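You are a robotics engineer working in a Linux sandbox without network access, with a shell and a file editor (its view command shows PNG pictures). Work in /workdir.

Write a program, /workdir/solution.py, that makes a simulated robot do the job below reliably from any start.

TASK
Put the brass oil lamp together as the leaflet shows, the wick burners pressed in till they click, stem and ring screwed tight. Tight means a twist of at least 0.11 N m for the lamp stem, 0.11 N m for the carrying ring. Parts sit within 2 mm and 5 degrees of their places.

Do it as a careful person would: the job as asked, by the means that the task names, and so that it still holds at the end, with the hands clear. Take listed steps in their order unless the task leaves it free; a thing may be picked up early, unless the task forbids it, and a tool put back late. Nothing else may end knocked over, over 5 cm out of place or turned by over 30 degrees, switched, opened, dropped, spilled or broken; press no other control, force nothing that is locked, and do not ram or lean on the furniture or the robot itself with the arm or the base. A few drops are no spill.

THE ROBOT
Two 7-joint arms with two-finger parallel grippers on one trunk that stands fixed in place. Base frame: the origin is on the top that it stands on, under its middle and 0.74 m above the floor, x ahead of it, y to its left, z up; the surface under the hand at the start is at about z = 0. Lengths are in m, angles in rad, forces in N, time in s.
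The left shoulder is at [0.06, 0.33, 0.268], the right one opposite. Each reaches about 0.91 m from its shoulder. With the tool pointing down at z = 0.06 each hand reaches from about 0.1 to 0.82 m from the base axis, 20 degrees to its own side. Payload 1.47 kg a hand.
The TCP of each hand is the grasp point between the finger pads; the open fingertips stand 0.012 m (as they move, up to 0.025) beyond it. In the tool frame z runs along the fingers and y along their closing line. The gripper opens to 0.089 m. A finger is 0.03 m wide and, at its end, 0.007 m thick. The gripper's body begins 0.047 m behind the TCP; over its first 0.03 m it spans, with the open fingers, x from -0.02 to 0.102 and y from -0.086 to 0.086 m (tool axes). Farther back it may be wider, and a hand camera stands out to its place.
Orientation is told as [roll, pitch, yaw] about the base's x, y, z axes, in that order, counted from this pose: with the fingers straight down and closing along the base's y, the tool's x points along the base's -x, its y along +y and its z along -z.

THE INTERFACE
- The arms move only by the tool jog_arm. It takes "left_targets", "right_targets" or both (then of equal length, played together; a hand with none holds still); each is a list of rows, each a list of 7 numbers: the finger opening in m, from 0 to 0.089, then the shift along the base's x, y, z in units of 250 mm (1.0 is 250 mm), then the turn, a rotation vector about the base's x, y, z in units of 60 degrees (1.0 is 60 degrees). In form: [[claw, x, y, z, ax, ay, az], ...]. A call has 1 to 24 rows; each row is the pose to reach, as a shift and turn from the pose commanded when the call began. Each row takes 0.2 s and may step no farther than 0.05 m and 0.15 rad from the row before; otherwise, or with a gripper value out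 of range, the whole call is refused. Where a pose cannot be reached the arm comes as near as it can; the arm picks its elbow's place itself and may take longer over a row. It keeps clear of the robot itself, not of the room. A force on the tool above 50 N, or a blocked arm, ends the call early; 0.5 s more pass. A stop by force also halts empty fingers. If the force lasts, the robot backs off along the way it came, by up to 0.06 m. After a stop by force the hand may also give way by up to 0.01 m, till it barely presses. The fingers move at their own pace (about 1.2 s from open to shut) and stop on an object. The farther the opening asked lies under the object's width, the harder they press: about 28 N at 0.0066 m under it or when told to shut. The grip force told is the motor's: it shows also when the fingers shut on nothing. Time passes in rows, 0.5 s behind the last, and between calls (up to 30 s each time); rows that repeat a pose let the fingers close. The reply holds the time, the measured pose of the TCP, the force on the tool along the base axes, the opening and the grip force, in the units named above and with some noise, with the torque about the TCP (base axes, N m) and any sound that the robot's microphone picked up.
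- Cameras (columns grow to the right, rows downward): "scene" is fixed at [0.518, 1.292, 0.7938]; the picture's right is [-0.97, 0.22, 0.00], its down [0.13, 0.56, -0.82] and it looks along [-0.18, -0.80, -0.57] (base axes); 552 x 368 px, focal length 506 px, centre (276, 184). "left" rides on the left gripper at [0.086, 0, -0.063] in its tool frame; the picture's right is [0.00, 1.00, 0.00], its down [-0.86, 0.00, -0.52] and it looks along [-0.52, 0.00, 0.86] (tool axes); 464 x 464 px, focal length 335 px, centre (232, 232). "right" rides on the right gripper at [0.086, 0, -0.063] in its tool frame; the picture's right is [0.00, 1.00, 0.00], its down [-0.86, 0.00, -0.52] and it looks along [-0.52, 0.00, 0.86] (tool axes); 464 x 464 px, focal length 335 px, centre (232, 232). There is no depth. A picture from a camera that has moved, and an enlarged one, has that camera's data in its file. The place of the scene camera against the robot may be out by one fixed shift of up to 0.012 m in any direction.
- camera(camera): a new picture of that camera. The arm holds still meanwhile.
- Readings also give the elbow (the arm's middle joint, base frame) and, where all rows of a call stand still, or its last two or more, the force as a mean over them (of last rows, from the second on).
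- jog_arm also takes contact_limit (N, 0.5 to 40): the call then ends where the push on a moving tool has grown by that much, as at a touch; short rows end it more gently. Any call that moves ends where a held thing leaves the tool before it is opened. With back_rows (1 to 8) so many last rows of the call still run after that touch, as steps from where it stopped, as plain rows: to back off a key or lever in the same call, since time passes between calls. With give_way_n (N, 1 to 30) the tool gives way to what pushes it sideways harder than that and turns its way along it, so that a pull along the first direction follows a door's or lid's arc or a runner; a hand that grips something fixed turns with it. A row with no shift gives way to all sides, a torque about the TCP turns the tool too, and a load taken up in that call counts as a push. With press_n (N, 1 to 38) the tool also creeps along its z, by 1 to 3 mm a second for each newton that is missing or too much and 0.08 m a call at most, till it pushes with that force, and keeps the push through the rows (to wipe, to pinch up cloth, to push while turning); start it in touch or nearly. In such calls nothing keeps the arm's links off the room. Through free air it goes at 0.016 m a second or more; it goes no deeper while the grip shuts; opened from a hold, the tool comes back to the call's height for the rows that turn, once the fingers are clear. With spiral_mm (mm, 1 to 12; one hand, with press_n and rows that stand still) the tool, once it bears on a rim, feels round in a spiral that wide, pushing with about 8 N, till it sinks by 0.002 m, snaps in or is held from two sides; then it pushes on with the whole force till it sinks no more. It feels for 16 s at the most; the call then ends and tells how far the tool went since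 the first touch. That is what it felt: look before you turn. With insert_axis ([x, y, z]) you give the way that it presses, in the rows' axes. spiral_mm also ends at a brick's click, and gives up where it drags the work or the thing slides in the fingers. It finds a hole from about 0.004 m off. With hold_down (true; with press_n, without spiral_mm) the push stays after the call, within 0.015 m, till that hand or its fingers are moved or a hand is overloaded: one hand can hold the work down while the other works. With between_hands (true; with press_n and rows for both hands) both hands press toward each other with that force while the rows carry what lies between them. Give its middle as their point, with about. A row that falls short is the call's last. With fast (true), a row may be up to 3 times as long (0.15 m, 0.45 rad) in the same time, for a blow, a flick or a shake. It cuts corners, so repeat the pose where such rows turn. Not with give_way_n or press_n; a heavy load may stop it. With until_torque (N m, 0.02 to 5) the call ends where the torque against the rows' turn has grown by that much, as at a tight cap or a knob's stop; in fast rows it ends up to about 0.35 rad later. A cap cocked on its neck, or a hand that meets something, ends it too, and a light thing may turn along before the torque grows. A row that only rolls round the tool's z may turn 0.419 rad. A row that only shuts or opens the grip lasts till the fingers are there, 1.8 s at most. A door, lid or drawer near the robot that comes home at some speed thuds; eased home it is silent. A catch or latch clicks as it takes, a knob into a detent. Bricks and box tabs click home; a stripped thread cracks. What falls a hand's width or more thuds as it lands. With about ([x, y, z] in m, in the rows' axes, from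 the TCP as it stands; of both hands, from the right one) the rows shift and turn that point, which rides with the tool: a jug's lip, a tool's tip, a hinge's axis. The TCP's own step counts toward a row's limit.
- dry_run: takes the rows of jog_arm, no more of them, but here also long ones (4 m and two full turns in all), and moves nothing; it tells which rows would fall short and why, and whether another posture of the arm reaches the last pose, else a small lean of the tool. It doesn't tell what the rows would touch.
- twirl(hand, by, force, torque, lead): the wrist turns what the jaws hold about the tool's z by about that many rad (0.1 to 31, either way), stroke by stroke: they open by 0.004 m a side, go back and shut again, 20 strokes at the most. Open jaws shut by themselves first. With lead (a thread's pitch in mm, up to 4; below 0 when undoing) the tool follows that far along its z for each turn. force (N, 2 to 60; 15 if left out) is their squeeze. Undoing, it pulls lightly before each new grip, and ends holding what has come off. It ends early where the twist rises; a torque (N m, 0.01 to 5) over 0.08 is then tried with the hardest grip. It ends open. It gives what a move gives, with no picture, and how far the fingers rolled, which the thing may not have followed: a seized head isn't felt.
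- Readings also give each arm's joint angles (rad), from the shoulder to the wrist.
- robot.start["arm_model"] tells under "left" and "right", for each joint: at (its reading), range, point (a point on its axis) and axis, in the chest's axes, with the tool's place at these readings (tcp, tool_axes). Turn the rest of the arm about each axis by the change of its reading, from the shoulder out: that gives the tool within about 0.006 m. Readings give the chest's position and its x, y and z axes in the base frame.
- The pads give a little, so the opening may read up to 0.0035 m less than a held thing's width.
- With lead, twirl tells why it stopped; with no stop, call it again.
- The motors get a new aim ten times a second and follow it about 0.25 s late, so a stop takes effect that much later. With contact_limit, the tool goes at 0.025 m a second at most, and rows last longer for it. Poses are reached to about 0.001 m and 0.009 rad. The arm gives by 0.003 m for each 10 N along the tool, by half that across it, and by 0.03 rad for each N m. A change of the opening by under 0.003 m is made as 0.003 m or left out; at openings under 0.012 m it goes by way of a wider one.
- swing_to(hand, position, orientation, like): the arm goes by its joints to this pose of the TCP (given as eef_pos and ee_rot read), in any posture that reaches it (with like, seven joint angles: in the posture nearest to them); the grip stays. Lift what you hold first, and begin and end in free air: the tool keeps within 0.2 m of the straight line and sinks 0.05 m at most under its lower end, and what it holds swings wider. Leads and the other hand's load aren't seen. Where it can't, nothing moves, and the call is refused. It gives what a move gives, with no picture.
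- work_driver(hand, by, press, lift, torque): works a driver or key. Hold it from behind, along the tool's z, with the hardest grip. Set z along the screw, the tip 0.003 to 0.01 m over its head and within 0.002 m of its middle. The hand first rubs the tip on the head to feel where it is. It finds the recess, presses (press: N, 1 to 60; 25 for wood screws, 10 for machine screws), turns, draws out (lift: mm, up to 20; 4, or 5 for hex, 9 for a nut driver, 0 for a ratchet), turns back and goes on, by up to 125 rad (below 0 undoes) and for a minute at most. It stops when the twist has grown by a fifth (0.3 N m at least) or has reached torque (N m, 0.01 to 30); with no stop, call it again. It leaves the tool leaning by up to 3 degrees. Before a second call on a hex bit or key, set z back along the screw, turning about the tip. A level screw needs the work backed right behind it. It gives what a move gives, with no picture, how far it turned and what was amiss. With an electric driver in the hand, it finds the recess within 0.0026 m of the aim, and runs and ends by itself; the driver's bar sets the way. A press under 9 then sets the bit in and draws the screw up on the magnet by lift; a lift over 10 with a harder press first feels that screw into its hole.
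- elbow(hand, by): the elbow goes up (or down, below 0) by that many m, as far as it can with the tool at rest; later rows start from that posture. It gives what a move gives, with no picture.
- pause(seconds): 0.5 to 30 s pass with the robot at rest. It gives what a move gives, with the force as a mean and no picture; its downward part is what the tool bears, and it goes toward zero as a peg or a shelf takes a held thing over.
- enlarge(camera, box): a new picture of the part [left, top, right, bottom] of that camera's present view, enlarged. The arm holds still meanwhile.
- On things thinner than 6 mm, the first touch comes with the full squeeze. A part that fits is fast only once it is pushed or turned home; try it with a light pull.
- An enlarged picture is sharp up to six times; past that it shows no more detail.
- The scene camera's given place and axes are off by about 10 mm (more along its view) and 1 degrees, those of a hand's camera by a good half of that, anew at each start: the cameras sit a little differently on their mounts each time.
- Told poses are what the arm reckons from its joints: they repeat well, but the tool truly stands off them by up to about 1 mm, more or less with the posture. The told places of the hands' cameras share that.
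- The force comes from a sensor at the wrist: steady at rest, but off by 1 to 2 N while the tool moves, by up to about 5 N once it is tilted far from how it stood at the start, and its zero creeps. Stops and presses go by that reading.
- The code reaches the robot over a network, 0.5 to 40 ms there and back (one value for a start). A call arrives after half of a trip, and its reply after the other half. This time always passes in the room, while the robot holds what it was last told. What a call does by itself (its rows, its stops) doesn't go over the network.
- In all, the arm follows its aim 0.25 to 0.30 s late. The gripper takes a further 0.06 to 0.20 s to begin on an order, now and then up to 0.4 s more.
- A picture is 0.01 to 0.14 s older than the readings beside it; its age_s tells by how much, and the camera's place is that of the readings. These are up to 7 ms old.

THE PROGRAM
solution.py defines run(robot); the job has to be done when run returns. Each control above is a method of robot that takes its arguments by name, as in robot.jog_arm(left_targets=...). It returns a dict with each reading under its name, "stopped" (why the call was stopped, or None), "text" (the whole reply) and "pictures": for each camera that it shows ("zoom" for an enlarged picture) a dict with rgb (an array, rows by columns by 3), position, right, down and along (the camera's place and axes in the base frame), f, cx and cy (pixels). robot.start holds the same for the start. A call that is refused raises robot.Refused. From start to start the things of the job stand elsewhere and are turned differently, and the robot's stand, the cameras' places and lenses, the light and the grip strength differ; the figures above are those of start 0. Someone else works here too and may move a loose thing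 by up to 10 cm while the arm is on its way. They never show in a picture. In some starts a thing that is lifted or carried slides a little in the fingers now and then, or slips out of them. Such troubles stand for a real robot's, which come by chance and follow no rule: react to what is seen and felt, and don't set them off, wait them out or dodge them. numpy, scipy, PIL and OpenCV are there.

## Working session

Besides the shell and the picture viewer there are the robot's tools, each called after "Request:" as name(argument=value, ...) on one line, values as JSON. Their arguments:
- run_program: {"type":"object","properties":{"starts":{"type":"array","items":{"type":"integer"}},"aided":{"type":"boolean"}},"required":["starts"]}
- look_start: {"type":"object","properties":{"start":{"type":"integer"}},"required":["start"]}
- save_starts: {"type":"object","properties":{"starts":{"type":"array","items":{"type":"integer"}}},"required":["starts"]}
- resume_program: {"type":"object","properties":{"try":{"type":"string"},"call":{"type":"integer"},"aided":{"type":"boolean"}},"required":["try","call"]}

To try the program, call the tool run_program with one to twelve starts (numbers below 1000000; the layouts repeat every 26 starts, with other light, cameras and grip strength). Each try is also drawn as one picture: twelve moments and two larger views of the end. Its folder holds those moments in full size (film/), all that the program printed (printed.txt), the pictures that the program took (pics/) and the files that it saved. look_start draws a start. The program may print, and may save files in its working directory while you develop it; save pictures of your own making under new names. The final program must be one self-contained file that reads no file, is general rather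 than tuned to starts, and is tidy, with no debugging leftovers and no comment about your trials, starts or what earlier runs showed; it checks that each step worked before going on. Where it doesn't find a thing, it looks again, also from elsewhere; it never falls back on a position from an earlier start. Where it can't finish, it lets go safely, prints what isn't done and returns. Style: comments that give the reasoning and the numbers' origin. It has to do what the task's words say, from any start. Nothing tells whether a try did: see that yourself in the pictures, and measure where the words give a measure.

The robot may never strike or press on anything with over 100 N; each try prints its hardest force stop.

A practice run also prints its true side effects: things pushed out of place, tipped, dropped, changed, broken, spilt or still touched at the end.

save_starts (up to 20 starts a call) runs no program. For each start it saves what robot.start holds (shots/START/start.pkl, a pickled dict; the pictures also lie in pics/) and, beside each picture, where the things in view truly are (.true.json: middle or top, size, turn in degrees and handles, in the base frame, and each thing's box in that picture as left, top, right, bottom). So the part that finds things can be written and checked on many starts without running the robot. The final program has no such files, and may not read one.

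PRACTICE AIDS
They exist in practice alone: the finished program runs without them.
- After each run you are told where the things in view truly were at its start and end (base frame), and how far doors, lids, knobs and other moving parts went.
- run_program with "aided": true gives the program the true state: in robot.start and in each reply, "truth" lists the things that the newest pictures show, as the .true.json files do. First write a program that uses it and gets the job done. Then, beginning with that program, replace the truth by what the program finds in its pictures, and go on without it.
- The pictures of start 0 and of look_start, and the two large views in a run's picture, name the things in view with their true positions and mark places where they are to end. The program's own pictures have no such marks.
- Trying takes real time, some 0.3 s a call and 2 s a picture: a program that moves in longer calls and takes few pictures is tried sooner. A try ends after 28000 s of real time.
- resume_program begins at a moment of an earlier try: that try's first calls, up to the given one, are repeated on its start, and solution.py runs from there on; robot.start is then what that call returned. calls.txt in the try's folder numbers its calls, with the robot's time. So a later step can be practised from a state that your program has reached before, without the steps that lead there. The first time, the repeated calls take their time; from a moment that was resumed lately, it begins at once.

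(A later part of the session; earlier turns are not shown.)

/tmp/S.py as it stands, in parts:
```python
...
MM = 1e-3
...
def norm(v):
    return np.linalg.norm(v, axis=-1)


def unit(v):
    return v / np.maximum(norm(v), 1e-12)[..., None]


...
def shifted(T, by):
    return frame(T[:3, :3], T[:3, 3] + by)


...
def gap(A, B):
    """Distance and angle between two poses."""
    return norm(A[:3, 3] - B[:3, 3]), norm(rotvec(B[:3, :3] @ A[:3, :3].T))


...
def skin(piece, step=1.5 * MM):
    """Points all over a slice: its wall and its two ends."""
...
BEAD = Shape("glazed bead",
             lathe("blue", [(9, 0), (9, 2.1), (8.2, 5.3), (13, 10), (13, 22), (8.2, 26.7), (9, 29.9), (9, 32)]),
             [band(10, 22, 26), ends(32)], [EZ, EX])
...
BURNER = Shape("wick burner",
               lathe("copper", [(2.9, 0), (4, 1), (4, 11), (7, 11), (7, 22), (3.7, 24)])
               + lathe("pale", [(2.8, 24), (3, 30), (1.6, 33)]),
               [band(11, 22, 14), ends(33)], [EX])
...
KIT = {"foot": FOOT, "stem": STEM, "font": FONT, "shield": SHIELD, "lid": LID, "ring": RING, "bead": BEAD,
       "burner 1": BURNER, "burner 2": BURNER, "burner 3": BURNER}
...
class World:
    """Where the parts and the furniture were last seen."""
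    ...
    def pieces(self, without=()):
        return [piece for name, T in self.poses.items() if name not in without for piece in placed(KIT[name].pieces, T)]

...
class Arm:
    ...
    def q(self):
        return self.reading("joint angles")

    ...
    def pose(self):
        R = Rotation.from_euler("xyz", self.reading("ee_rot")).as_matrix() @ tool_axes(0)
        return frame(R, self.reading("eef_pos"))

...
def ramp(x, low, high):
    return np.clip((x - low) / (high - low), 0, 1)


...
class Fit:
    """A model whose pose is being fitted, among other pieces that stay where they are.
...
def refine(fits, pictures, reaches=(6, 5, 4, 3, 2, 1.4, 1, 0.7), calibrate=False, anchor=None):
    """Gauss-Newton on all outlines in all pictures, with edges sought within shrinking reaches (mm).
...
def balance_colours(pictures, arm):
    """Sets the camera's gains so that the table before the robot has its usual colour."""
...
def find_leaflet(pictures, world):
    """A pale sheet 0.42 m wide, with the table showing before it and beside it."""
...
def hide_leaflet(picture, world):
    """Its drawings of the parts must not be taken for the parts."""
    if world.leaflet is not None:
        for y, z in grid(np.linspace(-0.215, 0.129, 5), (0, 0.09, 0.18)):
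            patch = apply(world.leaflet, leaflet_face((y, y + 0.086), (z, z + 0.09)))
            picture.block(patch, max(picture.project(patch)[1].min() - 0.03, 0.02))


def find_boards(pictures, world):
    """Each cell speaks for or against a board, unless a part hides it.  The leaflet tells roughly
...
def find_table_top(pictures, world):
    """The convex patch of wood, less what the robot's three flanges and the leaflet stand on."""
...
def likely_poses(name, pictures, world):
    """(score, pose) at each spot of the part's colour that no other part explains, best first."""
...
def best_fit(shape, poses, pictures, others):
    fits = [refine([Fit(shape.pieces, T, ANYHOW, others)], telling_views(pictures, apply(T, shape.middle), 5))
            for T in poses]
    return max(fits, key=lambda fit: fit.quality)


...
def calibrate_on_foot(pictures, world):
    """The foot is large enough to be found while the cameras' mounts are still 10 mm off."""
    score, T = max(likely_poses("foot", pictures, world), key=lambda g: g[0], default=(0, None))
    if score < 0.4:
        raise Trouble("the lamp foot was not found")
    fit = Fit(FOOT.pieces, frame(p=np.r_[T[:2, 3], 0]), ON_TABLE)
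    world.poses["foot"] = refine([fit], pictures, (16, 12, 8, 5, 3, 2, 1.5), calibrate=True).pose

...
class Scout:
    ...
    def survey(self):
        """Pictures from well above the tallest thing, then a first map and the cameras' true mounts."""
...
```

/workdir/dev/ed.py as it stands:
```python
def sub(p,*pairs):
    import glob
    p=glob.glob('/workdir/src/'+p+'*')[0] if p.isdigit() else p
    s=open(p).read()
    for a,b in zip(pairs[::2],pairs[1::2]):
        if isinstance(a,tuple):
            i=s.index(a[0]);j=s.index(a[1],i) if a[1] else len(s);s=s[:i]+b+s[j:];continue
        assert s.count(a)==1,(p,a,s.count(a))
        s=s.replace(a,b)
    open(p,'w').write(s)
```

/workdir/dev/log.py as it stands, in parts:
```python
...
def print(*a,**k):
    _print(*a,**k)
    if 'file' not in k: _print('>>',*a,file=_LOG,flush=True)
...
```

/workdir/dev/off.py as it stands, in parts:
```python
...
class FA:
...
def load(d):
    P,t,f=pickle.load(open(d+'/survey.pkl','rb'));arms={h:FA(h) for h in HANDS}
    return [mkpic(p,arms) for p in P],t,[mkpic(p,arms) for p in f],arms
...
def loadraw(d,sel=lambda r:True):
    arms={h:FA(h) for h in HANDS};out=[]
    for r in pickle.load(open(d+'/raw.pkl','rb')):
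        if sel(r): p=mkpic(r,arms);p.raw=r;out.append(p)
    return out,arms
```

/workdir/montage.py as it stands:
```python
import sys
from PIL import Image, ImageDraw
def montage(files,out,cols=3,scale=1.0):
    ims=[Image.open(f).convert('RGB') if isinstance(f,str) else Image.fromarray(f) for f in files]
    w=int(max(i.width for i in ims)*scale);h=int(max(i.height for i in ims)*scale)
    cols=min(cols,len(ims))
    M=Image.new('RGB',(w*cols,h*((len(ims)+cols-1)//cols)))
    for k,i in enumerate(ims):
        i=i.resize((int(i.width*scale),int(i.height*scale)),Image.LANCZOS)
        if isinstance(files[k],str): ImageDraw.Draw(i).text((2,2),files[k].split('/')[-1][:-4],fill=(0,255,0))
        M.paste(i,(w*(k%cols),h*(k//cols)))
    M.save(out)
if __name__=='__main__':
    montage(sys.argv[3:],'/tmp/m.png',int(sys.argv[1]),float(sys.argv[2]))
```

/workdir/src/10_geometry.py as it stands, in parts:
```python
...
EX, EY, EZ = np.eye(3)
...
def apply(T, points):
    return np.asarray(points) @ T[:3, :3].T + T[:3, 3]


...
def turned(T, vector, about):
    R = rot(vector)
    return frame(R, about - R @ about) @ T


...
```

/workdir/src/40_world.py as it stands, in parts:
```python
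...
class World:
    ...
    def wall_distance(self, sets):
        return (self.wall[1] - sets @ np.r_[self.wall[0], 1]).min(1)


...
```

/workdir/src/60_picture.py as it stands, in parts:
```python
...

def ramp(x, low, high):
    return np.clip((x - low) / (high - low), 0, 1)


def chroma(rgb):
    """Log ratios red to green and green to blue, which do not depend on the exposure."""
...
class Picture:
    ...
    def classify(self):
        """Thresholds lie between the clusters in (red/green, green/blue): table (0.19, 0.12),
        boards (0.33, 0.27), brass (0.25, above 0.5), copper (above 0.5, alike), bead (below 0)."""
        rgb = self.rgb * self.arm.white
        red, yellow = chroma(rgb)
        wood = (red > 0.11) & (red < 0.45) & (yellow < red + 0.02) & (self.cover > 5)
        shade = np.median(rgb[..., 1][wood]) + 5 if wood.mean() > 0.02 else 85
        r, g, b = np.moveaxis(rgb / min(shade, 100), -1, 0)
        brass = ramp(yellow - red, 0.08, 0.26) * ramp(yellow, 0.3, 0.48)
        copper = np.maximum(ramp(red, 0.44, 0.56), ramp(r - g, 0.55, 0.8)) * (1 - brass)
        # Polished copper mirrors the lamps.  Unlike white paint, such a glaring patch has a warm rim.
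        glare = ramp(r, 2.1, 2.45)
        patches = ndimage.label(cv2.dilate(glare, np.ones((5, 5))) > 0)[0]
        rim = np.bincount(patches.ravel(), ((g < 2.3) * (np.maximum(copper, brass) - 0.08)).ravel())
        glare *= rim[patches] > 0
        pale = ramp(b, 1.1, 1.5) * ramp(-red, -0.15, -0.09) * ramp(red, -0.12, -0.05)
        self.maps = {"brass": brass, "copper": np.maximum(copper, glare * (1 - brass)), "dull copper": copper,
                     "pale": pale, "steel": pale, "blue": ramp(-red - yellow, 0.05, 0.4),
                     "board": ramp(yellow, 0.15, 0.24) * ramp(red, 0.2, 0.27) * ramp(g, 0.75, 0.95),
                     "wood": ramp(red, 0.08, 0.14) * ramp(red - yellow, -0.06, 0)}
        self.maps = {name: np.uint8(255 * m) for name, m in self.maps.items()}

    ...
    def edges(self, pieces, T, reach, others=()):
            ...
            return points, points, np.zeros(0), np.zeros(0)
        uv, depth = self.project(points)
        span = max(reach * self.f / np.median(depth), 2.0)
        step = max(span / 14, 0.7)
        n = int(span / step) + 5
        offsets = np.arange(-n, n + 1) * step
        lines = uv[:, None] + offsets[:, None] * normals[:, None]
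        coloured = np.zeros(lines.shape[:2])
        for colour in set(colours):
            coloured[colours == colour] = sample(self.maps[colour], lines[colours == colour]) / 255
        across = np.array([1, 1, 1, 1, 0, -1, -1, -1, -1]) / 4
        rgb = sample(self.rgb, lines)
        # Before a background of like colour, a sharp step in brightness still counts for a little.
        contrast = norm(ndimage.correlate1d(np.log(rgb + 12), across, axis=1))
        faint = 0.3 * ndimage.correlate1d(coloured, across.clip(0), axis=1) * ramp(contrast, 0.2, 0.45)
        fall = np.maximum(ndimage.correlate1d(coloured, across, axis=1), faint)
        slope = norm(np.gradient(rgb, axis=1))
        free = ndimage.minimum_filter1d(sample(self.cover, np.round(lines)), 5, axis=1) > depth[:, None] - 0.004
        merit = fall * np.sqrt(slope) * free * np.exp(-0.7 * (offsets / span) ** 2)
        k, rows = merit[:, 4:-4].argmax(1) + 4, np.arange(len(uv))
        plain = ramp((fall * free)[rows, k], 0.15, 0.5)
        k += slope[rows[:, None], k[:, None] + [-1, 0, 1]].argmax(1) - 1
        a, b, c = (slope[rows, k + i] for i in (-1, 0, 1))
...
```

View /tmp/m.png

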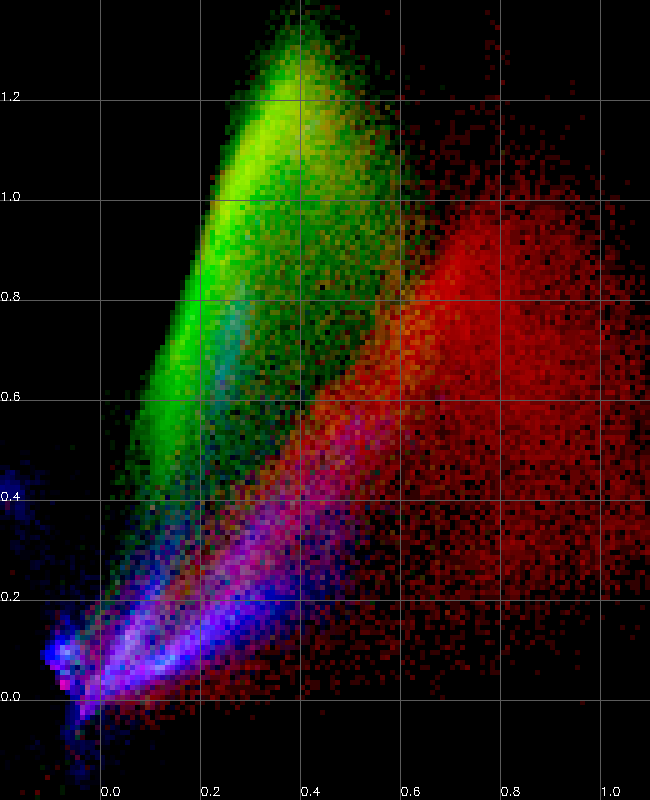

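```bash
cd /workdir && export OMP_NUM_THREADS=1 OPENBLAS_NUM_THREADS=1 && cat > dev/regress.py <<'EOF'
# regress.py TAG : replays all logged first_good fits from a perturbed logged pose; saves /tmp/reg_TAG.pkl
exec(open('/workdir/dev/off.py').read())
out={};rng=np.random.default_rng(0)
for d in sorted(glob.glob('/workdir/runs/033*'))+['/workdir/runs/035_start52']+['/workdir/runs/'+a for a in sys.argv[2:]]:
    F=pickle.load(open(d+'/fits.pkl','rb'));need={n for f in F for n in f['pics']}
    P,_=loadraw(d,lambda r:r['n'] in need);P={p.raw['n']:p for p in P}
    for k,f in enumerate(F):
        sh=[s for s in KIT.values() if s.name==f['name']][0];pics=[P[n] for n in f['pics']]
        T=f['guess'] if gap(f['guess'],f['pose'])[0]<4*MM and gap(f['guess'],f['pose'])[1]<.2 or '035' in d else f['pose']
        fits=[refine([Fit(sh.pieces,shifted(T,e),f['stiffness'],f['others'])],pics) for e in (np.zeros(3),2.5*MM*unit(rng.normal(size=3)))]
        out[d[-11:],k]=(f['name'],fits[0].quality,fits[0].pose[:3,3],fits[1].quality,fits[1].pose[:3,3])
pickle.dump(out,open(f'/tmp/reg_{sys.argv[1]}.pkl','wb'))
EOF
cat > dev/regcmp.py <<'EOF'
import pickle,sys,numpy as np
R=[pickle.load(open(f'/tmp/reg_{t}.pkl','rb')) for t in sys.argv[1:]]
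for name in sorted({v[0] for v in R[0].values()}):
    s=f'{name:14s}'
    for r in R:
        V=[v for v in r.values() if v[0]==name];q=np.array([v[1] for v in V]);e=np.array([np.linalg.norm(v[2]-v[4]) for v in V])*1e3
        s+=f' | n{len(V)} q mean {q.mean():.3f} p10 {np.percentile(q,10):.2f} <.7:{(q<.7).sum()} unstable>0.7mm:{(e>.7).sum()}'
    print(s)
for k in R[0]:
    a,b=R[0][k],R[-1][k]
    if b[1]<a[1]-0.06 or np.linalg.norm(a[2]-b[2])>1e-3 or b[1]<0.7: print(k,a[0],f'{a[1]:.2f}>{b[1]:.2f}',np.round((b[2]-a[2])*1e3,1))
EOF
cp -r src /tmp/src_bak2; (python3 dev/regress.py old &) ; sleep 5; python3 - <<'EOF'
exec(open('dev/ed.py').read())
sub('60','''        boards (0.33, 0.27), brass (0.25, above 0.5), copper (above 0.5, alike), bead (below 0)."""''','''        boards (0.33, 0.27), brass (0.25, above 0.5), copper (above 0.45, up to 1.3 times that), bead (below 0)."""''',
'brass = ramp(yellow - red, 0.08, 0.26) *','brass = ramp(yellow - 1.35 * red, 0.01, 0.17) *',
'copper = np.maximum(ramp(red, 0.44, 0.56), ramp(r - g, 0.55, 0.8)) * (1 - brass)','copper = np.max([ramp(red, 0.44, 0.56), ramp(red + yellow, 0.8, 0.95), ramp(r - g, 0.55, 0.8)], 0) * (1 - brass)',
'''        # Polished copper mirrors the lamps.  Unlike white paint, such a glaring patch has a warm rim.
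''','''        # Polished copper mirrors the lamps.  Unlike white paint or a window, such a glaring patch
        # has a warm rim and does not run out of the picture.
''',
'''        glare *= rim[patches] > 0
''','''        rim[np.r_[patches[0], patches[-1], patches[:, 0], patches[:, -1]]] = 0
        glare *= rim[patches] > 0
''')
EOF
time python3 dev/regress.py new; sleep 10; python3 dev/regcmp.py old new
```

```text
carrying ring  | n17 q mean 0.966 p10 0.94 <.7:0 unstable>0.7mm:0 | n17 q mean 0.959 p10 0.92 <.7:0 unstable>0.7mm:0
font lid       | n41 q mean 0.930 p10 0.85 <.7:0 unstable>0.7mm:0 | n41 q mean 0.931 p10 0.85 <.7:0 unstable>0.7mm:0
glazed bead    | n22 q mean 0.819 p10 0.68 <.7:6 unstable>0.7mm:4 | n22 q mean 0.819 p10 0.68 <.7:6 unstable>0.7mm:4
lamp foot      | n39 q mean 0.973 p10 0.89 <.7:0 unstable>0.7mm:2 | n39 q mean 0.978 p10 0.90 <.7:0 unstable>0.7mm:3
lamp stem      | n118 q mean 0.953 p10 0.90 <.7:1 unstable>0.7mm:49 | n118 q mean 0.953 p10 0.90 <.7:1 unstable>0.7mm:49
light shield   | n19 q mean 0.802 p10 0.69 <.7:3 unstable>0.7mm:4 | n19 q mean 0.862 p10 0.73 <.7:2 unstable>0.7mm:4
oil font       | n105 q mean 0.912 p10 0.85 <.7:0 unstable>0.7mm:0 | n105 q mean 0.881 p10 0.80 <.7:1 unstable>0.7mm:0
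wick burner    | n73 q mean 0.758 p10 0.57 <.7:17 unstable>0.7mm:13 | n73 q mean 0.794 p10 0.62 <.7:10 unstable>0.7mm:9
('033_start52', 27) wick burner 0.73>0.72 [-1.3 -1.2  1.1]
('033_start52', 33) wick burner 0.37>0.44 [-0.3  0.7 -0.7]
('033_start52', 35) wick burner 0.37>0.49 [-1.9  0.8 -0. ]
('033_start52', 37) wick burner 0.45>0.53 [-1.2  0.5 -0.1]
('033_start52', 45) wick burner 0.74>0.81 [-0.1 -0.2 -1.2]
('033_start53', 12) lamp stem 0.88>0.89 [-1.   0.  -0.1]
('033_start55', 7) lamp stem 0.94>0.95 [ 0.9 -1.2  0.8]
('033_start55', 34) oil font 0.89>0.81 [0. 0. 0.]
('033_start55', 42) oil font 0.83>0.75 [0. 0. 0.]
('033_start55', 43) wick burner 0.47>0.56 [-0.1  0.  -2.3]
('033_start55', 44) oil font 0.84>0.77 [-0.  0.  0.]
('033_start55', 45) wick burner 0.60>0.67 [ 0.2 -0.6  0.1]
('033_start56', 5) lamp stem 0.88>0.87 [-0.2  0.7 -0.7]
('033_start56', 18) oil font 0.73>0.64 [-0. -0. -0.]
('033_start56', 19) wick burner 0.71>0.83 [-0.1  1.2  0.5]
('033_start56', 22) oil font 0.92>0.84 [-0.1 -0.  -0. ]
('033_start56', 24) oil font 0.84>0.76 [-0.1 -0.1 -0.1]
('033_start56', 26) oil font 0.82>0.73 [-0.1 -0.  -0. ]
('033_start56', 28) oil font 0.93>0.86 [ 0.  -0.1  0. ]
('033_start56', 51) oil font 0.87>0.79 [-0.  0. -0.]
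('033_start56', 52) lamp stem 0.95>0.95 [-0.1 -0.   1.4]
('033_start56', 53) light shield 0.69>0.69 [-0. -0.  0.]
('033_start59', 19) wick burner 0.74>0.71 [-1.2  0.6  0.6]
('033_start59', 45) light shield 0.57>0.56 [-0.   0.1  0. ]
('033_start59', 50) lamp stem 0.00>0.00 [ 0. -0.  0.]
('033_start61', 24) oil font 0.96>0.90 [ 0.  0. -0.]
('033_start61', 25) wick burner 0.52>0.32 [ 0.6 -0.5 -0.4]
('033_start61', 26) oil font 0.92>0.86 [ 0.  0. -0.]
('033_start61', 27) wick burner 0.46>0.40 [ 2.  -1.3 -0.5]
('033_start61', 29) wick burner 0.41>0.34 [ 0.8 -1.6 -0.6]
('033_start64', 11) glazed bead 0.69>0.69 [0. 0. 0.]
('033_start64', 13) glazed bead 0.68>0.68 [0. 0. 0.]
('033_start64', 15) glazed bead 0.62>0.62 [0. 0. 0.]
('033_start64', 17) glazed bead 0.66>0.66 [0. 0. 0.]
('033_start64', 19) glazed bead 0.70>0.70 [0. 0. 0.]
('033_start64', 33) wick burner 0.76>0.92 [ 0.1 -1.1 -1. ]
('033_start68', 13) glazed bead 0.70>0.70 [0. 0. 0.]
('033_start68', 16) lamp stem 1.00>1.00 [ 0.4  2.  -0.1]
('033_start68', 23) wick burner 0.74>0.76 [-1.1  0.5  0.4]
('033_start68', 27) wick burner 0.75>0.84 [-0.4  0.3  1.3]
('033_start68', 32) oil font 0.86>0.80 [-0.  0.  0.]
('033_start68', 38) oil font 0.92>0.84 [ 0. -0.  0.]
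('033_start68', 47) light shield 0.70>0.84 [1.2 1.6 0.8]
('033_start68', 49) light shield 0.75>0.89 [ 0.1 -1.   0.3]
('033_start68', 61) oil font 0.89>0.82 [0.  0.1 0. ]
('035_start52', 9) wick burner 0.63>0.63 [-2.4 -1.8  0.7]
('035_start52', 11) wick burner 0.56>0.62 [-2.1 -1.7  0.4]
real	2m11.570s
user	2m8.992s
sys	0m1.511s
```

```bash
cd /workdir && export OMP_NUM_THREADS=1 OPENBLAS_NUM_THREADS=1 && python3 - <<'EOF'
exec(open('dev/ed.py').read())
sub('60','brass = ramp(yellow - 1.35 * red, 0.01, 0.17) * ramp(yellow, 0.3, 0.48)','''brass = ramp(yellow - red, 0.08, 0.26) * ramp(yellow, 0.3, 0.48)
        ruddy = 1 - brass * ramp(yellow - 1.35 * red, 0.01, 0.17)      # between the two clusters, it may be either metal''',
'0.55, 0.8)], 0) * (1 - brass)','0.55, 0.8)], 0) * ruddy','glare * (1 - brass)','glare * ruddy')
EOF
for a in "035_start52 11" "033_start52 37" "033_start55 45" "033_start64 15"; do python3 dev/edges.py $a 3; cp /tmp/m.png "/tmp/e_${a// /_}.png"; done; python3 - <<'EOF'
from PIL import Image
import glob,numpy as np
I=[np.array(Image.open(f)) for f in sorted(glob.glob('/tmp/e_03*.png'))]
I=[np.pad(i,((0,0),(0,1200-i.shape[1]),(0,0))) for i in I]
Image.fromarray(np.vstack([np.hstack(I[:2]),np.hstack(I[2:])])).resize((1800,900)).save('/tmp/m.png')
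EOF
```

```text
0.6421207658321061 [np.int64(114), np.int64(177), np.int64(58), np.int64(87)] [317.64 267.08 173.33] [ 0.27  0.92 -0.99  0.24 -0.15 -1.25]
0.5411140583554377 [np.int64(63), np.int64(26), np.int64(40), np.int64(75)] [316.66 260.96 144.77] [  0.27  -1.06  -1.64 -11.19  -8.77 -23.56]
0.6950354609929078 [np.int64(80), np.int64(52), np.int64(64)] [215.73 355.65 145.02] [  0.79   1.42  -1.46   0.2    0.47 -17.66]
0.6160714285714286 [np.int64(54), np.int64(111), np.int64(42)] [427.78 175.63 266.97] [ 0.73 -0.97  2.78 -0.34  0.55 -2.69]
```

View /tmp/m.png

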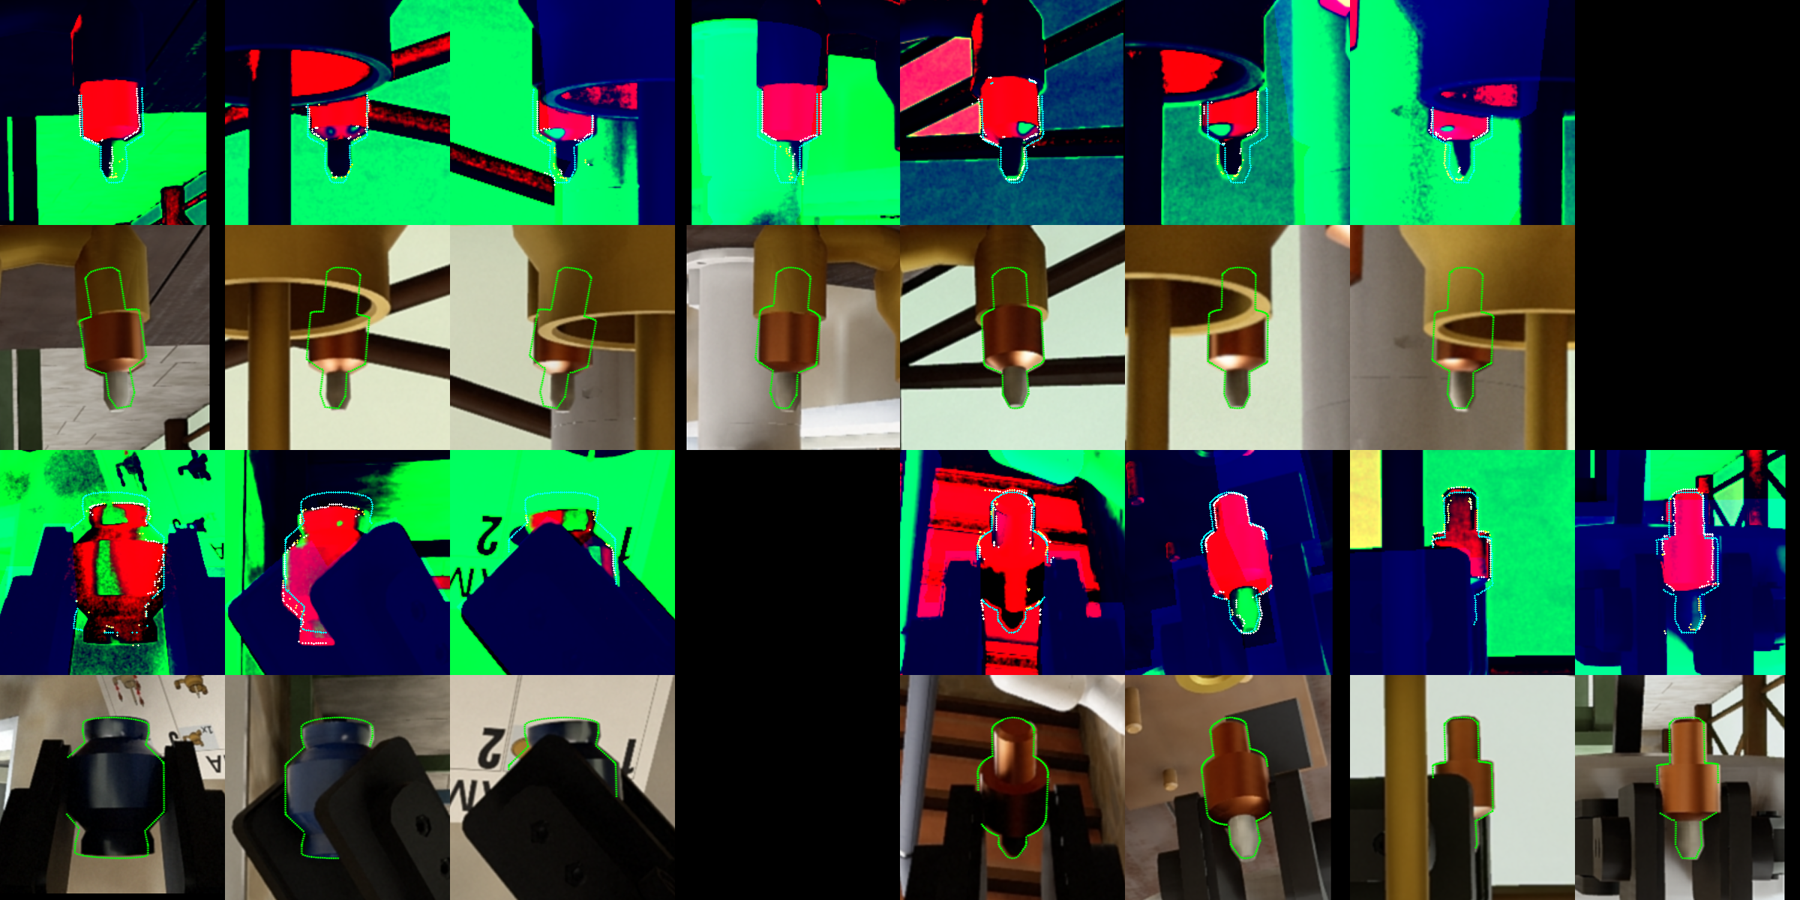

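```bash
cd /workdir && export OMP_NUM_THREADS=1 OPENBLAS_NUM_THREADS=1 && grep -n "dull copper\|\"copper\"\|CREDIBLE\b.*=\|SURE.*=" src/*.py | cut -c1-170; python3 - <<'EOF'
exec(open('dev/ed.py').read())
sub('60','''        for colour in set(colours):
''','''        for colour in set(colours) - {"pale"}:
''','''        # Before a background of like colour, a sharp step in brightness still counts for a little.
''','''        # A sharp step in brightness counts for a little where the colour tells nothing: before a background
        # of like colour, in deep shade, and on the wick, which is darker than a window and lighter than the table.
        likely = np.maximum(np.maximum(coloured, (colours == "pale")[:, None]), ramp(-rgb.max(2), -70, -45))
''','faint = 0.3 * ndimage.correlate1d(coloured,','faint = 0.35 * ndimage.correlate1d(likely,')
EOF
(python3 dev/regress.py v2 &) ; sleep 5; python3 - <<'EOF'
exec(open('dev/ed.py').read())
sub('60','glare * ruddy','0.6 * glare * ruddy')
EOF
python3 dev/regress.py v3; sleep 10; python3 dev/regcmp.py old v2 v3 | sed 's/q mean//g; s/unstable>0.7mm/u/g'
```

```text
src/20_parts.py:90:    return slices("copper", plate) + slices("brass", strut) + lathe("brass", [(9, 0), (9, 26)])
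src/20_parts.py:114:               lathe("copper", [(2.9, 0), (4, 1), (4, 11), (7, 11), (7, 22), (3.7, 24)])
src/60_picture.py:61:        self.maps = {"brass": brass, "copper": np.maximum(copper, glare * ruddy), "dull copper": copper,
src/70_finding.py:8:SURE, CREDIBLE = 0.8, 0.7
src/70_finding.py:98:    metal = sum(from_above(pictures, colour, 0.013)[0] for colour in ("brass", "dull copper"))
src/70_finding.py:132:    colour = "dull copper" if shape is BURNER else "blue" if shape is BEAD else "brass"
carrying ring  | n17  0.966 p10 0.94 <.7:0 u:0 | n17  0.980 p10 0.96 <.7:0 u:0 | n17  0.980 p10 0.96 <.7:0 u:0
font lid       | n41  0.930 p10 0.85 <.7:0 u:0 | n41  0.932 p10 0.85 <.7:0 u:0 | n41  0.932 p10 0.85 <.7:0 u:0
glazed bead    | n22  0.819 p10 0.68 <.7:6 u:4 | n22  0.908 p10 0.84 <.7:0 u:2 | n22  0.908 p10 0.84 <.7:0 u:2
lamp foot      | n39  0.973 p10 0.89 <.7:0 u:2 | n39  0.986 p10 0.99 <.7:0 u:4 | n39  0.986 p10 0.99 <.7:0 u:4
lamp stem      | n118  0.953 p10 0.90 <.7:1 u:49 | n118  0.955 p10 0.91 <.7:1 u:49 | n118  0.955 p10 0.91 <.7:1 u:49
light shield   | n19  0.802 p10 0.69 <.7:3 u:4 | n19  0.891 p10 0.78 <.7:1 u:3 | n19  0.891 p10 0.78 <.7:1 u:3
oil font       | n105  0.912 p10 0.85 <.7:0 u:0 | n105  0.934 p10 0.89 <.7:0 u:1 | n105  0.934 p10 0.89 <.7:0 u:1
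wick burner    | n73  0.758 p10 0.57 <.7:17 u:13 | n73  0.907 p10 0.84 <.7:3 u:5 | n73  0.907 p10 0.84 <.7:3 u:5
('033_start52', 27) wick burner 0.73>0.98 [-4.4 -4.   3.8]
('033_start52', 29) wick burner 0.65>0.96 [-2.1 -2.3  1.5]
('033_start52', 33) wick burner 0.37>0.82 [-1.1  3.6 -0.3]
('033_start52', 35) wick burner 0.37>0.84 [ 1.9  7.4 -1.7]
('033_start52', 37) wick burner 0.45>0.84 [ 1.6  7.4 -1.5]
('033_start52', 41) wick burner 0.69>0.95 [ 0.2 -1.1  0.3]
('033_start52', 45) wick burner 0.74>0.90 [-0.2 -0.2 -1.1]
('033_start53', 1) lamp stem 0.92>0.92 [-0.9  0.9  1.5]
('033_start55', 43) wick burner 0.47>0.86 [-0.5 -6.1 -1.4]
('033_start56', 19) wick burner 0.71>0.97 [-0.2  1.6  0.6]
('033_start59', 19) wick burner 0.74>0.94 [-1.7  0.9  0.9]
('033_start59', 45) light shield 0.57>0.68 [ 0.1 -0.1  0. ]
('033_start59', 50) lamp stem 0.00>0.00 [ 0.  0. -0.]
('033_start61', 25) wick burner 0.52>0.50 [ 0.7 -1.1 -0.8]
('033_start61', 27) wick burner 0.46>0.44 [ 1.4 -1.4 -0.8]
('033_start61', 29) wick burner 0.41>0.42 [ 2.8 -2.8 -2. ]
('033_start64', 11) glazed bead 0.69>0.87 [0.6 1.1 0.3]
('033_start64', 13) glazed bead 0.68>0.79 [0.9 2.3 0.4]
('033_start64', 19) glazed bead 0.70>0.90 [ 0.9 -0.6 -0. ]
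('033_start64', 33) wick burner 0.76>0.94 [ 0.2 -1.1 -1.1]
('033_start68', 23) wick burner 0.74>0.99 [-0.9  0.5  0.2]
('033_start68', 27) wick burner 0.75>0.97 [-0.4  0.3  1.2]
('033_start68', 47) light shield 0.70>0.94 [0.6 0.1 1.1]
('033_start68', 49) light shield 0.75>0.97 [-0.  -1.8  0.6]
('035_start52', 9) wick burner 0.63>0.81 [-2.3 -1.7  0.7]
('035_start52', 11) wick burner 0.56>0.81 [-2.1 -1.7  0.4]
```

```bash
cd /workdir && sed -i 's/0.6 \* glare \* ruddy/glare * ruddy/' src/60_picture.py && cat src/70_finding.py && ls dev && cat dev/boards.py | head -20
```

```text
# ---------------------------------------------------------------- finding things on the table

CELL = 4 * MM
PLAN_X, PLAN_Y = np.arange(-0.25, 0.95, CELL), np.arange(-0.85, 0.9, CELL)     # all that the arms reach
PLAN = grid(PLAN_X, PLAN_Y, [0]).reshape(len(PLAN_X), len(PLAN_Y), 3)

# Shares of a model's outline that lie on edges: a plain match, and the least that is believed.
SURE, CREDIBLE = 0.8, 0.7
FEW = 45        # outline points; a whole outline has some 200

# The two peg boards, fixed side by side along the wall: size, place along the wall, and pegs from
# the board's middle, with x toward the wall.
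BOARDS = [((0.142, 0.190, 0.016), -0.242, [(0.019, 0.040), (0.027, -0.066)]),
          ((0.123, 0.160, 0.010), 0.242, [(0.024, -0.040), (-0.036, 0.047), (-0.036, -0.039), (0.024, 0.047)])]
PEG = skin(lathe("board", [(3.8, 0), (3.8, 14)], sides=8)[0][1], 3 * MM)


def balance_colours(pictures, arm):
    """Sets the camera's gains so that the table before the robot has its usual colour."""
    own = [p for p in pictures if p.arm is arm]
    table = grid(np.arange(0.1, 0.45, 0.01), np.arange(-0.3, 0.5, 0.01), [0])
    seen = [sample(p.rgb, p.project(table)[0])[p.sees(table) & (unit(p.told[:3, 3] - table)[:, 2] > 0.8)] for p in own]
    red, yellow = np.median(chroma(np.vstack(seen)), axis=1)
    arm.white = np.exp(np.clip([0.185 - red, 0, yellow - 0.115], -0.2, 0.2)).astype(np.float32)
    for picture in own:
        picture.classify()


def from_above(pictures, material, height):
    """A material's map at one height, averaged over the pictures, and how many saw each cell."""
    total, count = np.zeros((2,) + PLAN.shape[:2], np.float32)
    for picture in pictures:
        uv, depth = picture.project(PLAN + height * EZ)
        steep = picture.told[2, 3] - height > 0.35 * depth
        seen = steep & (depth > 0.03) & (sample(picture.cover, np.round(uv)) > depth)
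        total += seen * sample(picture.maps[material], uv) / 255
        count += seen
    return total / np.maximum(count, 1), count


def on_plan(image, points):
    return sample(image, (points[..., 1::-1] - PLAN[0, 0, 1::-1]) / CELL)


def best_placement(layers, yaws):
    """The pose on the table at which the weighted points of each layer (map, points, weight) sum highest."""
    best = (-np.inf, None)
    half = int(max(norm(points).max() for _, points, _ in layers) / CELL) + 2
    for yaw in yaws:
        score = 0
        for image, points, weight in layers:
            kernel = np.zeros((2 * half + 1,) * 2, np.float32)
            cells = np.round(points @ rot(EZ * yaw).T / CELL).astype(int) + half
            np.add.at(kernel, (cells[:, 0], cells[:, 1]), weight / len(points))
            score = score + cv2.filter2D(image, -1, kernel, borderType=cv2.BORDER_CONSTANT)
        if score.max() > best[0]:
            best = (score.max(), frame(rot(EZ * yaw), PLAN.reshape(-1, 3)[score.argmax()]))
    return best


def leaflet_face(across, heights):
    """Points on the A3 leaflet, which leans back by 27 degrees from the middle of its lower edge."""
    points = grid([0], across, heights)
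    return points + 0.51 * points[:, 2:] * EX


def find_leaflet(pictures, world):
    """A pale sheet 0.42 m wide, with the table showing before it and beside it."""
    layers = []
    for height in (0.012, 0.08):
        pale, wood = (from_above(pictures, material, height)[0] for material in ("pale", "wood"))
        face = leaflet_face(np.linspace(-0.2, 0.2, 60), [height])
        layers += [(pale - wood, face, 1), (wood - pale, leaflet_face([-0.235, -0.22, 0.22, 0.235], [height]), 0.6)]
        if height < 0.05:
            layers.append((wood - pale, face - 0.02 * EX, 1))
    score, T = best_placement(layers, np.arange(0, 360, 3) * DEG)
    if score < 2:
        raise Trouble("the leaflet was not found")
    world.leaflet = T
    across = np.linspace(-0.215, 0.215, 50)
    stand = grid(np.linspace(0, 0.19, 20), across, [0.003])
    world.furniture = np.vstack([world.stand_points, apply(T, leaflet_face(across, np.linspace(0, 0.27, 36))), apply(T, stand)])
    world.wall = (T[:3, 0], apply(T, 0.2 * EX) @ T[:3, 0])


def hide_leaflet(picture, world):
    """Its drawings of the parts must not be taken for the parts."""
    if world.leaflet is not None:
        for y, z in grid(np.linspace(-0.215, 0.129, 5), (0, 0.09, 0.18)):
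            patch = apply(world.leaflet, leaflet_face((y, y + 0.086), (z, z + 0.09)))
            picture.block(patch, max(picture.project(patch)[1].min() - 0.03, 0.02))


def find_boards(pictures, world):
    """Each cell speaks for or against a board, unless a part hides it.  The leaflet tells roughly
    how the wall runs."""
    board, seen = from_above(pictures, "board", 0.013)
    metal = sum(from_above(pictures, colour, 0.013)[0] for colour in ("brass", "dull copper"))
    evidence = np.float32((2 * ramp(board, 0.05, 0.35) * world.top - 1) * (seen > 0) * (1 - ramp(metal, 0.1, 0.4)))
    tops = [grid(*(np.linspace(-s / 2, s / 2, int(s / 0.0015)) for s in size[:2]), [size[2]]) for size, _, _ in BOARDS]
    both = np.vstack([top + along * EY for top, (_, along, _) in zip(tops, BOARDS)])
    score, middle = best_placement([(evidence, both, 1)], heading(world.leaflet[:3, 0]) + np.arange(-30, 30, 0.5) * DEG)
    for top, (size, along, pegs) in zip(tops, BOARDS) if score > 0.2 else []:
        corners = grid(*((-s / 2, s / 2) for s in size[:2]), [size[2]])
        T = refine([Fit([("board", corners)], middle @ frame(p=along * EY), ON_TABLE)], pictures, (6, 4, 3)).pose
        world.boards.append((size, T))
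        posts = [thinned(PEG, 2 * MM) + (x, y, size[2]) for x, y in pegs]
        world.furniture = np.vstack([world.furniture, apply(T, np.vstack([top] + posts))])
        world.wall = (middle[:3, 0], apply(world.leaflet, 0.21 * EX) @ middle[:3, 0])


def support_height(world, point):
    return max([size[2] for size, T in world.boards
                if (np.abs(apply(inv(T), point)[:2]) < np.array(size[:2]) / 2).all()] + [0.0])


def find_table_top(pictures, world):
    """The convex patch of wood, less what the robot's three flanges and the leaflet stand on."""
    wood = cv2.morphologyEx((from_above(pictures, "wood", 0)[0] > 0.6).astype(np.uint8), cv2.MORPH_OPEN, np.ones((7, 7)))
    labels = ndimage.label(wood)[0]
    top = np.zeros(wood.shape, np.uint8)
    flanges = np.min([norm(PLAN - middle) for middle in world.bases + [0]], 0) < 0.06
    fill_hull(top, np.argwhere(flanges | (labels == np.bincount(labels[labels > 0]).argmax()))[:, ::-1], 1)
    top[flanges] = 0
    behind, across, _ = np.moveaxis(apply(inv(world.leaflet), PLAN), -1, 0)
    top[((behind > 0) & (np.abs(across) < 0.215)) | (PLAN @ world.wall[0] > world.wall[1] + 0.03)] = 0
    world.top = top


def coloured_spots(pictures, shape, top):
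    """Places on the table where the pictures agree on the part's main colour, strongest first."""
    colour = "dull copper" if shape is BURNER else "blue" if shape is BEAD else "brass"
    strength = 0
    for height in (0.007,) if shape is BURNER else (0.008, 0.02, 0.033):
        share, count = from_above(pictures, colour, height)
        strength = np.maximum(strength, cv2.GaussianBlur(share * count / (count + 0.5), (0, 0), 1.2) * top)
    peaks = (strength == ndimage.maximum_filter(strength, 9)) & (strength > 0.12)
    spots = []
    for spot in PLAN[peaks][np.argsort(-strength[peaks])]:
        if all(norm(spot - s) > max(0.02, 0.5 * min(shape.reach, 0.07)) for s in spots):
            spots.append(spot)
    return spots


def telling_views(pictures, point, count):
    """The sharpest pictures of a point, from differing directions."""
    round_it = point + grid(*[(-0.025, 0, 0.025)] * 2, [0])
    merit = {p: p.sees(round_it).mean() ** 3 * p.f / norm(p.told[:3, 3] - point) for p in pictures if p.sees(point)}
    chosen = []
    while merit and len(chosen) < count:
        chosen.append(max(merit, key=merit.get))
        ray = unit(chosen[-1].told[:3, 3] - point)
        merit = {p: m * min(1, 0.3 + 1.5 * norm(unit(p.told[:3, 3] - point) - ray))
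                 for p, m in merit.items() if p is not chosen[-1]}
    return chosen


def likely_poses(name, pictures, world):
    """(score, pose) at each spot of the part's colour that no other part explains, best first."""
    shape, others = KIT[name], world.pieces([name])
    known = np.vstack([apply(T, KIT[n].sparse) for n, T in world.poses.items() if n != name] + [9 * EX])
    spots = [s for s in coloured_spots(pictures, shape, world.top) if norm(known[:, :2] - s[:2]).min() > 0.004]
    guesses = []
    for spot in spots[:30 if shape is FOOT else 16]:
        views = telling_views(pictures, spot + 0.015 * EZ, 3)
        if views:
            guesses += match(shape, views, spot, min(0.8 * shape.reach, 0.045), others, shape.rests)[:3]
    return sorted(guesses, key=lambda g: -g[0])


def best_fit(shape, poses, pictures, others):
    fits = [refine([Fit(shape.pieces, T, ANYHOW, others)], telling_views(pictures, apply(T, shape.middle), 5))
            for T in poses]
    return max(fits, key=lambda fit: fit.quality)


def squared_up(shape, T):
    """Of the poses that look alike, the one with a level y axis, and the bead's z upward."""
    if shape.fold:
        return T
    axis = -T[:3, 2] if shape is BEAD and T[2, 2] < 0 else T[:3, 2]
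    R = rot(EZ * heading(axis)) @ rot(EY * np.arccos(np.clip(axis[2], -1, 1)))
    return frame(R, apply(T, shape.middle) - R @ shape.middle)


def settle(shape, fit, pictures, world):
    """Pictures from above tell height and tilt poorly.  So a part is taken to lie flat on the table
    or a board wherever that suits them as well as the free fit does."""
    T = squared_up(shape, fit.pose)
    middle, up = apply(T, shape.middle), T[2, :3]
    for rest in shape.rests:
        spins = np.arange(shape.fold) * 2 * np.pi / shape.fold if shape.fold else [heading(up) - heading(rest)]
        turn = min((least_turn(T[:3, :3] @ rot(EZ * spin) @ rest, EZ) for spin in spins), key=norm)
        flat = turned(T, turn, middle)
        drop = apply(flat, shape.corners)[:, 2].min() - support_height(world, middle)
        if norm(turn) < 25 * DEG and abs(drop) < 5 * MM:
            rested = refine([Fit(shape.pieces, shifted(flat, -drop * EZ), ON_TABLE, fit.others)], pictures)
            if rested.quality > fit.quality - 0.03:
                return rested
    fit.pose = T
    return fit


def recognise(name, guess, pictures, world):
    """The best fit near the guessed pose: as guessed, else lying as usual, else any way up."""
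    shape, others = KIT[name], world.pieces([name])
    best = best_fit(shape, [guess], pictures, others)
    for rests in (shape.rests, any_way_up(shape)):
        if best.quality < SURE:
            spot = apply(guess, shape.middle)
            found = match(shape, pictures[-3:], spot, 0.6 * min(shape.reach, 0.05), others, rests)
            best = max(best, best_fit(shape, [T for _, T in found[:6]], pictures, others), key=lambda fit: fit.quality)
    return settle(shape, best, pictures, world)


def calibrate_on_foot(pictures, world):
    """The foot is large enough to be found while the cameras' mounts are still 10 mm off."""
    score, T = max(likely_poses("foot", pictures, world), key=lambda g: g[0], default=(0, None))
    if score < 0.4:
        raise Trouble("the lamp foot was not found")
    fit = Fit(FOOT.pieces, frame(p=np.r_[T[:2, 3], 0]), ON_TABLE)
    world.poses["foot"] = refine([fit], pictures, (16, 12, 8, 5, 3, 2, 1.5), calibrate=True).pose

arm_overlay.py
boards.py
carve.py
cmp.py
colstat.py
e1.py
e2.py
e3.py
e4.py
e5.py
e6.py
e7.py
e8.py
e9.py
ed.py
edges.py
expbase.py
fake.py
full.py
layouts.pkl
log.py
mklayouts.py
off.py
pics.py
planview.py
refit.py
regcmp.py
regress.py
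showfit.py
sw.py
sw2.py
sw3.py
t1.py
t2.py
t3.py
t3plot.py
t4.py
t5.py
t6.py
t7.py
undef.py
why.py
exec(open('/workdir/dev/off.py').read())
LAY=pickle.load(open('/workdir/dev/layouts.pkl','rb'));out={}
for s in map(int,sys.argv[1:]):
    W=World([np.array([.06,.33,0]),np.array([.06,-.33,0])]);FA.world=W
    d=[d for d in sorted(glob.glob(f'/workdir/runs/02[3567]_start{s}')) if glob.glob(d+'/state_*')][-1]
    if not glob.glob(d+'/raw.pkl'): print(s,'no raw');continue
    n=[0]
    def sel(r): n[0]+=1;return n[0]<=20
    P,arms=loadraw(d,sel)
    for a,c in zip(arms.values(),LAY[s]['cams']): a.mount,a.white=c
    for p in P: p.classify()
    find_leaflet(P,W)
    for p in P: hide_leaflet(p,W)
    find_table_top(P,W);find_boards(P,W);out[s]=dict(top=W.top,boards=W.boards,furniture=W.furniture,wall=W.wall,leaflet=W.leaflet)
    B=sorted(W.boards,key=lambda b:-b[0][0])
    print(s,np.array([heading(T[:3,0])/DEG for sz,T in B]),(inv(B[0][1])@B[-1][1])[:2,3]*1e3,'leaflet',(inv(B[0][1])@W.leaflet)[:2,3]*1e3,flush=True)
pickle.dump(out,open(f'/tmp/boards{sys.argv[1]}.pkl','wb'))
```

```bash
cd /workdir && export OMP_NUM_THREADS=1 OPENBLAS_NUM_THREADS=1 && python3 - <<'EOF'
exec(open('dev/ed.py').read())
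sub('70','''        world.wall = (middle[:3, 0], apply(world.leaflet, 0.21 * EX) @ middle[:3, 0])
''','''        world.wall = (middle[:3, 0], apply(middle, BOARDS_TO_WALL * EX) @ middle[:3, 0])
''','''PEG = skin(''','''BOARDS_TO_WALL = 0.43       # measured as 0.455 m, less a margin for their heading
PEG = skin(''')
sub('40','''        return (self.wall[1] - sets @ np.r_[self.wall[0], 1]).min(1)
''','''        """Strings of chillies and garlic hang on it from 0.68 m upward, and stand out by 0.12 m."""
        hung = 0.12 * ramp(sets[..., 2] + sets[..., 3], 0.58, 0.7)
        return (self.wall[1] - hung - sets @ np.r_[self.wall[0], 1]).min(1)
''')
sub('60','''def ramp(x, low, high):
    return np.clip((x - low) / (high - low), 0, 1)


''','')
EOF
cat src/10_geometry.py | sed -n 1,60p
cat > dev/survey.py <<'EOF'
# survey.py RUN...: offline survey against the stored layouts; prints only doubtful parts; plus reversed burners
exec(open('/workdir/dev/off.py').read())
LAY=pickle.load(open('/workdir/dev/layouts.pkl','rb'))
for run in sys.argv[1:]:
    W=World([np.array([.06,.33,0]),np.array([.06,-.33,0])]);FA.world=W;L=LAY[int(run.split('start')[1])%26];n=[0]
    def sel(r): n[0]+=1;return n[0]<=20
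    P,arms=loadraw('/workdir/runs/'+run,sel)
    for a in arms.values(): a.mount=np.zeros(6);balance_colours(P,a)
    find_leaflet(P,W)
    for p in P: hide_leaflet(p,W)
    find_table_top(P,W);calibrate_on_foot(P,W);find_boards(P,W);s=f'{run} boards{len(W.boards)}'
    for name in list(KIT)[1:]:
        sh=KIT[name];guesses=[T for score,T in likely_poses(name,P,W)[:3] if score>0]
        fit=best_fit(sh,guesses,P,W.pieces()) if guesses else None
        if not fit: s+=f' {name} NONE';continue
        if fit.quality>.4: W.poses[name]=fit.pose
        T=min((T for k,T in L['poses'].items() if KIT[k] is sh),key=lambda T:norm(apply(T,sh.middle)-apply(fit.pose,sh.middle)))
        e=norm(apply(T,sh.middle)-apply(fit.pose,sh.middle));c=T[:3,2]@fit.pose[:3,2]
        s+=f' {name[:2]}{fit.quality:.2f}'+(f'(ERR {e*1e3:.0f} {c:.1f})' if e>0.04 or (c<.8 and sh is not BEAD) else '')
        if sh is BURNER: s+=f'/{best_fit(sh,[turned(fit.pose,np.pi*EZ,apply(fit.pose,sh.middle))],P,W.pieces([name])).quality:.2f}'
    print(s,flush=True)
EOF
```

```text
"""Assembles the brass oil lamp in the leaflet's order.

stem (screwed) - bead - font - three burners (pressed) - lid - shield - ring (screwed)

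Every part has a solid model.  Its pose is found by fitting the model's outline to
pictures of the hand cameras; grips and arm postures are then searched against a
map of everything seen.  Poses are 4x4 matrices in the base frame, lengths are in m.
"""
import itertools
from collections import namedtuple
from contextlib import suppress
from functools import lru_cache

import cv2
import numpy as np
from scipy import ndimage
from scipy.spatial import cKDTree
from scipy.spatial.transform import Rotation

MM = 1e-3
DEG = np.pi / 180
EX, EY, EZ = np.eye(3)
HANDS = ("left", "right")


class Trouble(Exception):
    """A step did not work out; the caller looks again and retries."""


# ---------------------------------------------------------------- geometry

def norm(v):
    return np.linalg.norm(v, axis=-1)


def unit(v):
    return v / np.maximum(norm(v), 1e-12)[..., None]


def rot(vector):
    return Rotation.from_rotvec(vector).as_matrix()


def rotvec(R):
    return Rotation.from_matrix(R).as_rotvec()


def frame(R=np.eye(3), p=(0, 0, 0)):
    T = np.eye(4)
    T[:3, :3], T[:3, 3] = R, p
    return T


def inv(T):
    return frame(T[:3, :3].T, -T[:3, :3].T @ T[:3, 3])


def apply(T, points):
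    return np.asarray(points) @ T[:3, :3].T + T[:3, 3]
```

```bash
cd /workdir && export OMP_NUM_THREADS=1 OPENBLAS_NUM_THREADS=1 && python3 - <<'EOF'
exec(open('dev/ed.py').read())
sub('10','''def rot(vector):''','''def ramp(x, low, high):
    return np.clip((x - low) / (high - low), 0, 1)


def rot(vector):''')
EOF
(python3 dev/survey.py 033_start52 033_start53 033_start55 033_start56 033_start59 033_start61 033_start64 033_start68 025_start10 025_start13 025_start17 025_start18 > /tmp/s1.txt 2>&1 &); time python3 dev/survey.py 026_start19 026_start20 026_start21 026_start22 026_start23 026_start24 026_start25 023_start11 023_start14 023_start15 023_start2 023_start5 023_start6 025_start8 2>&1 | tail -20; cat /tmp/s1.txt
```

```text
Still running in the background as job /tmp/bash_jobs.1000/a195bb03852d (pid 23069).
```

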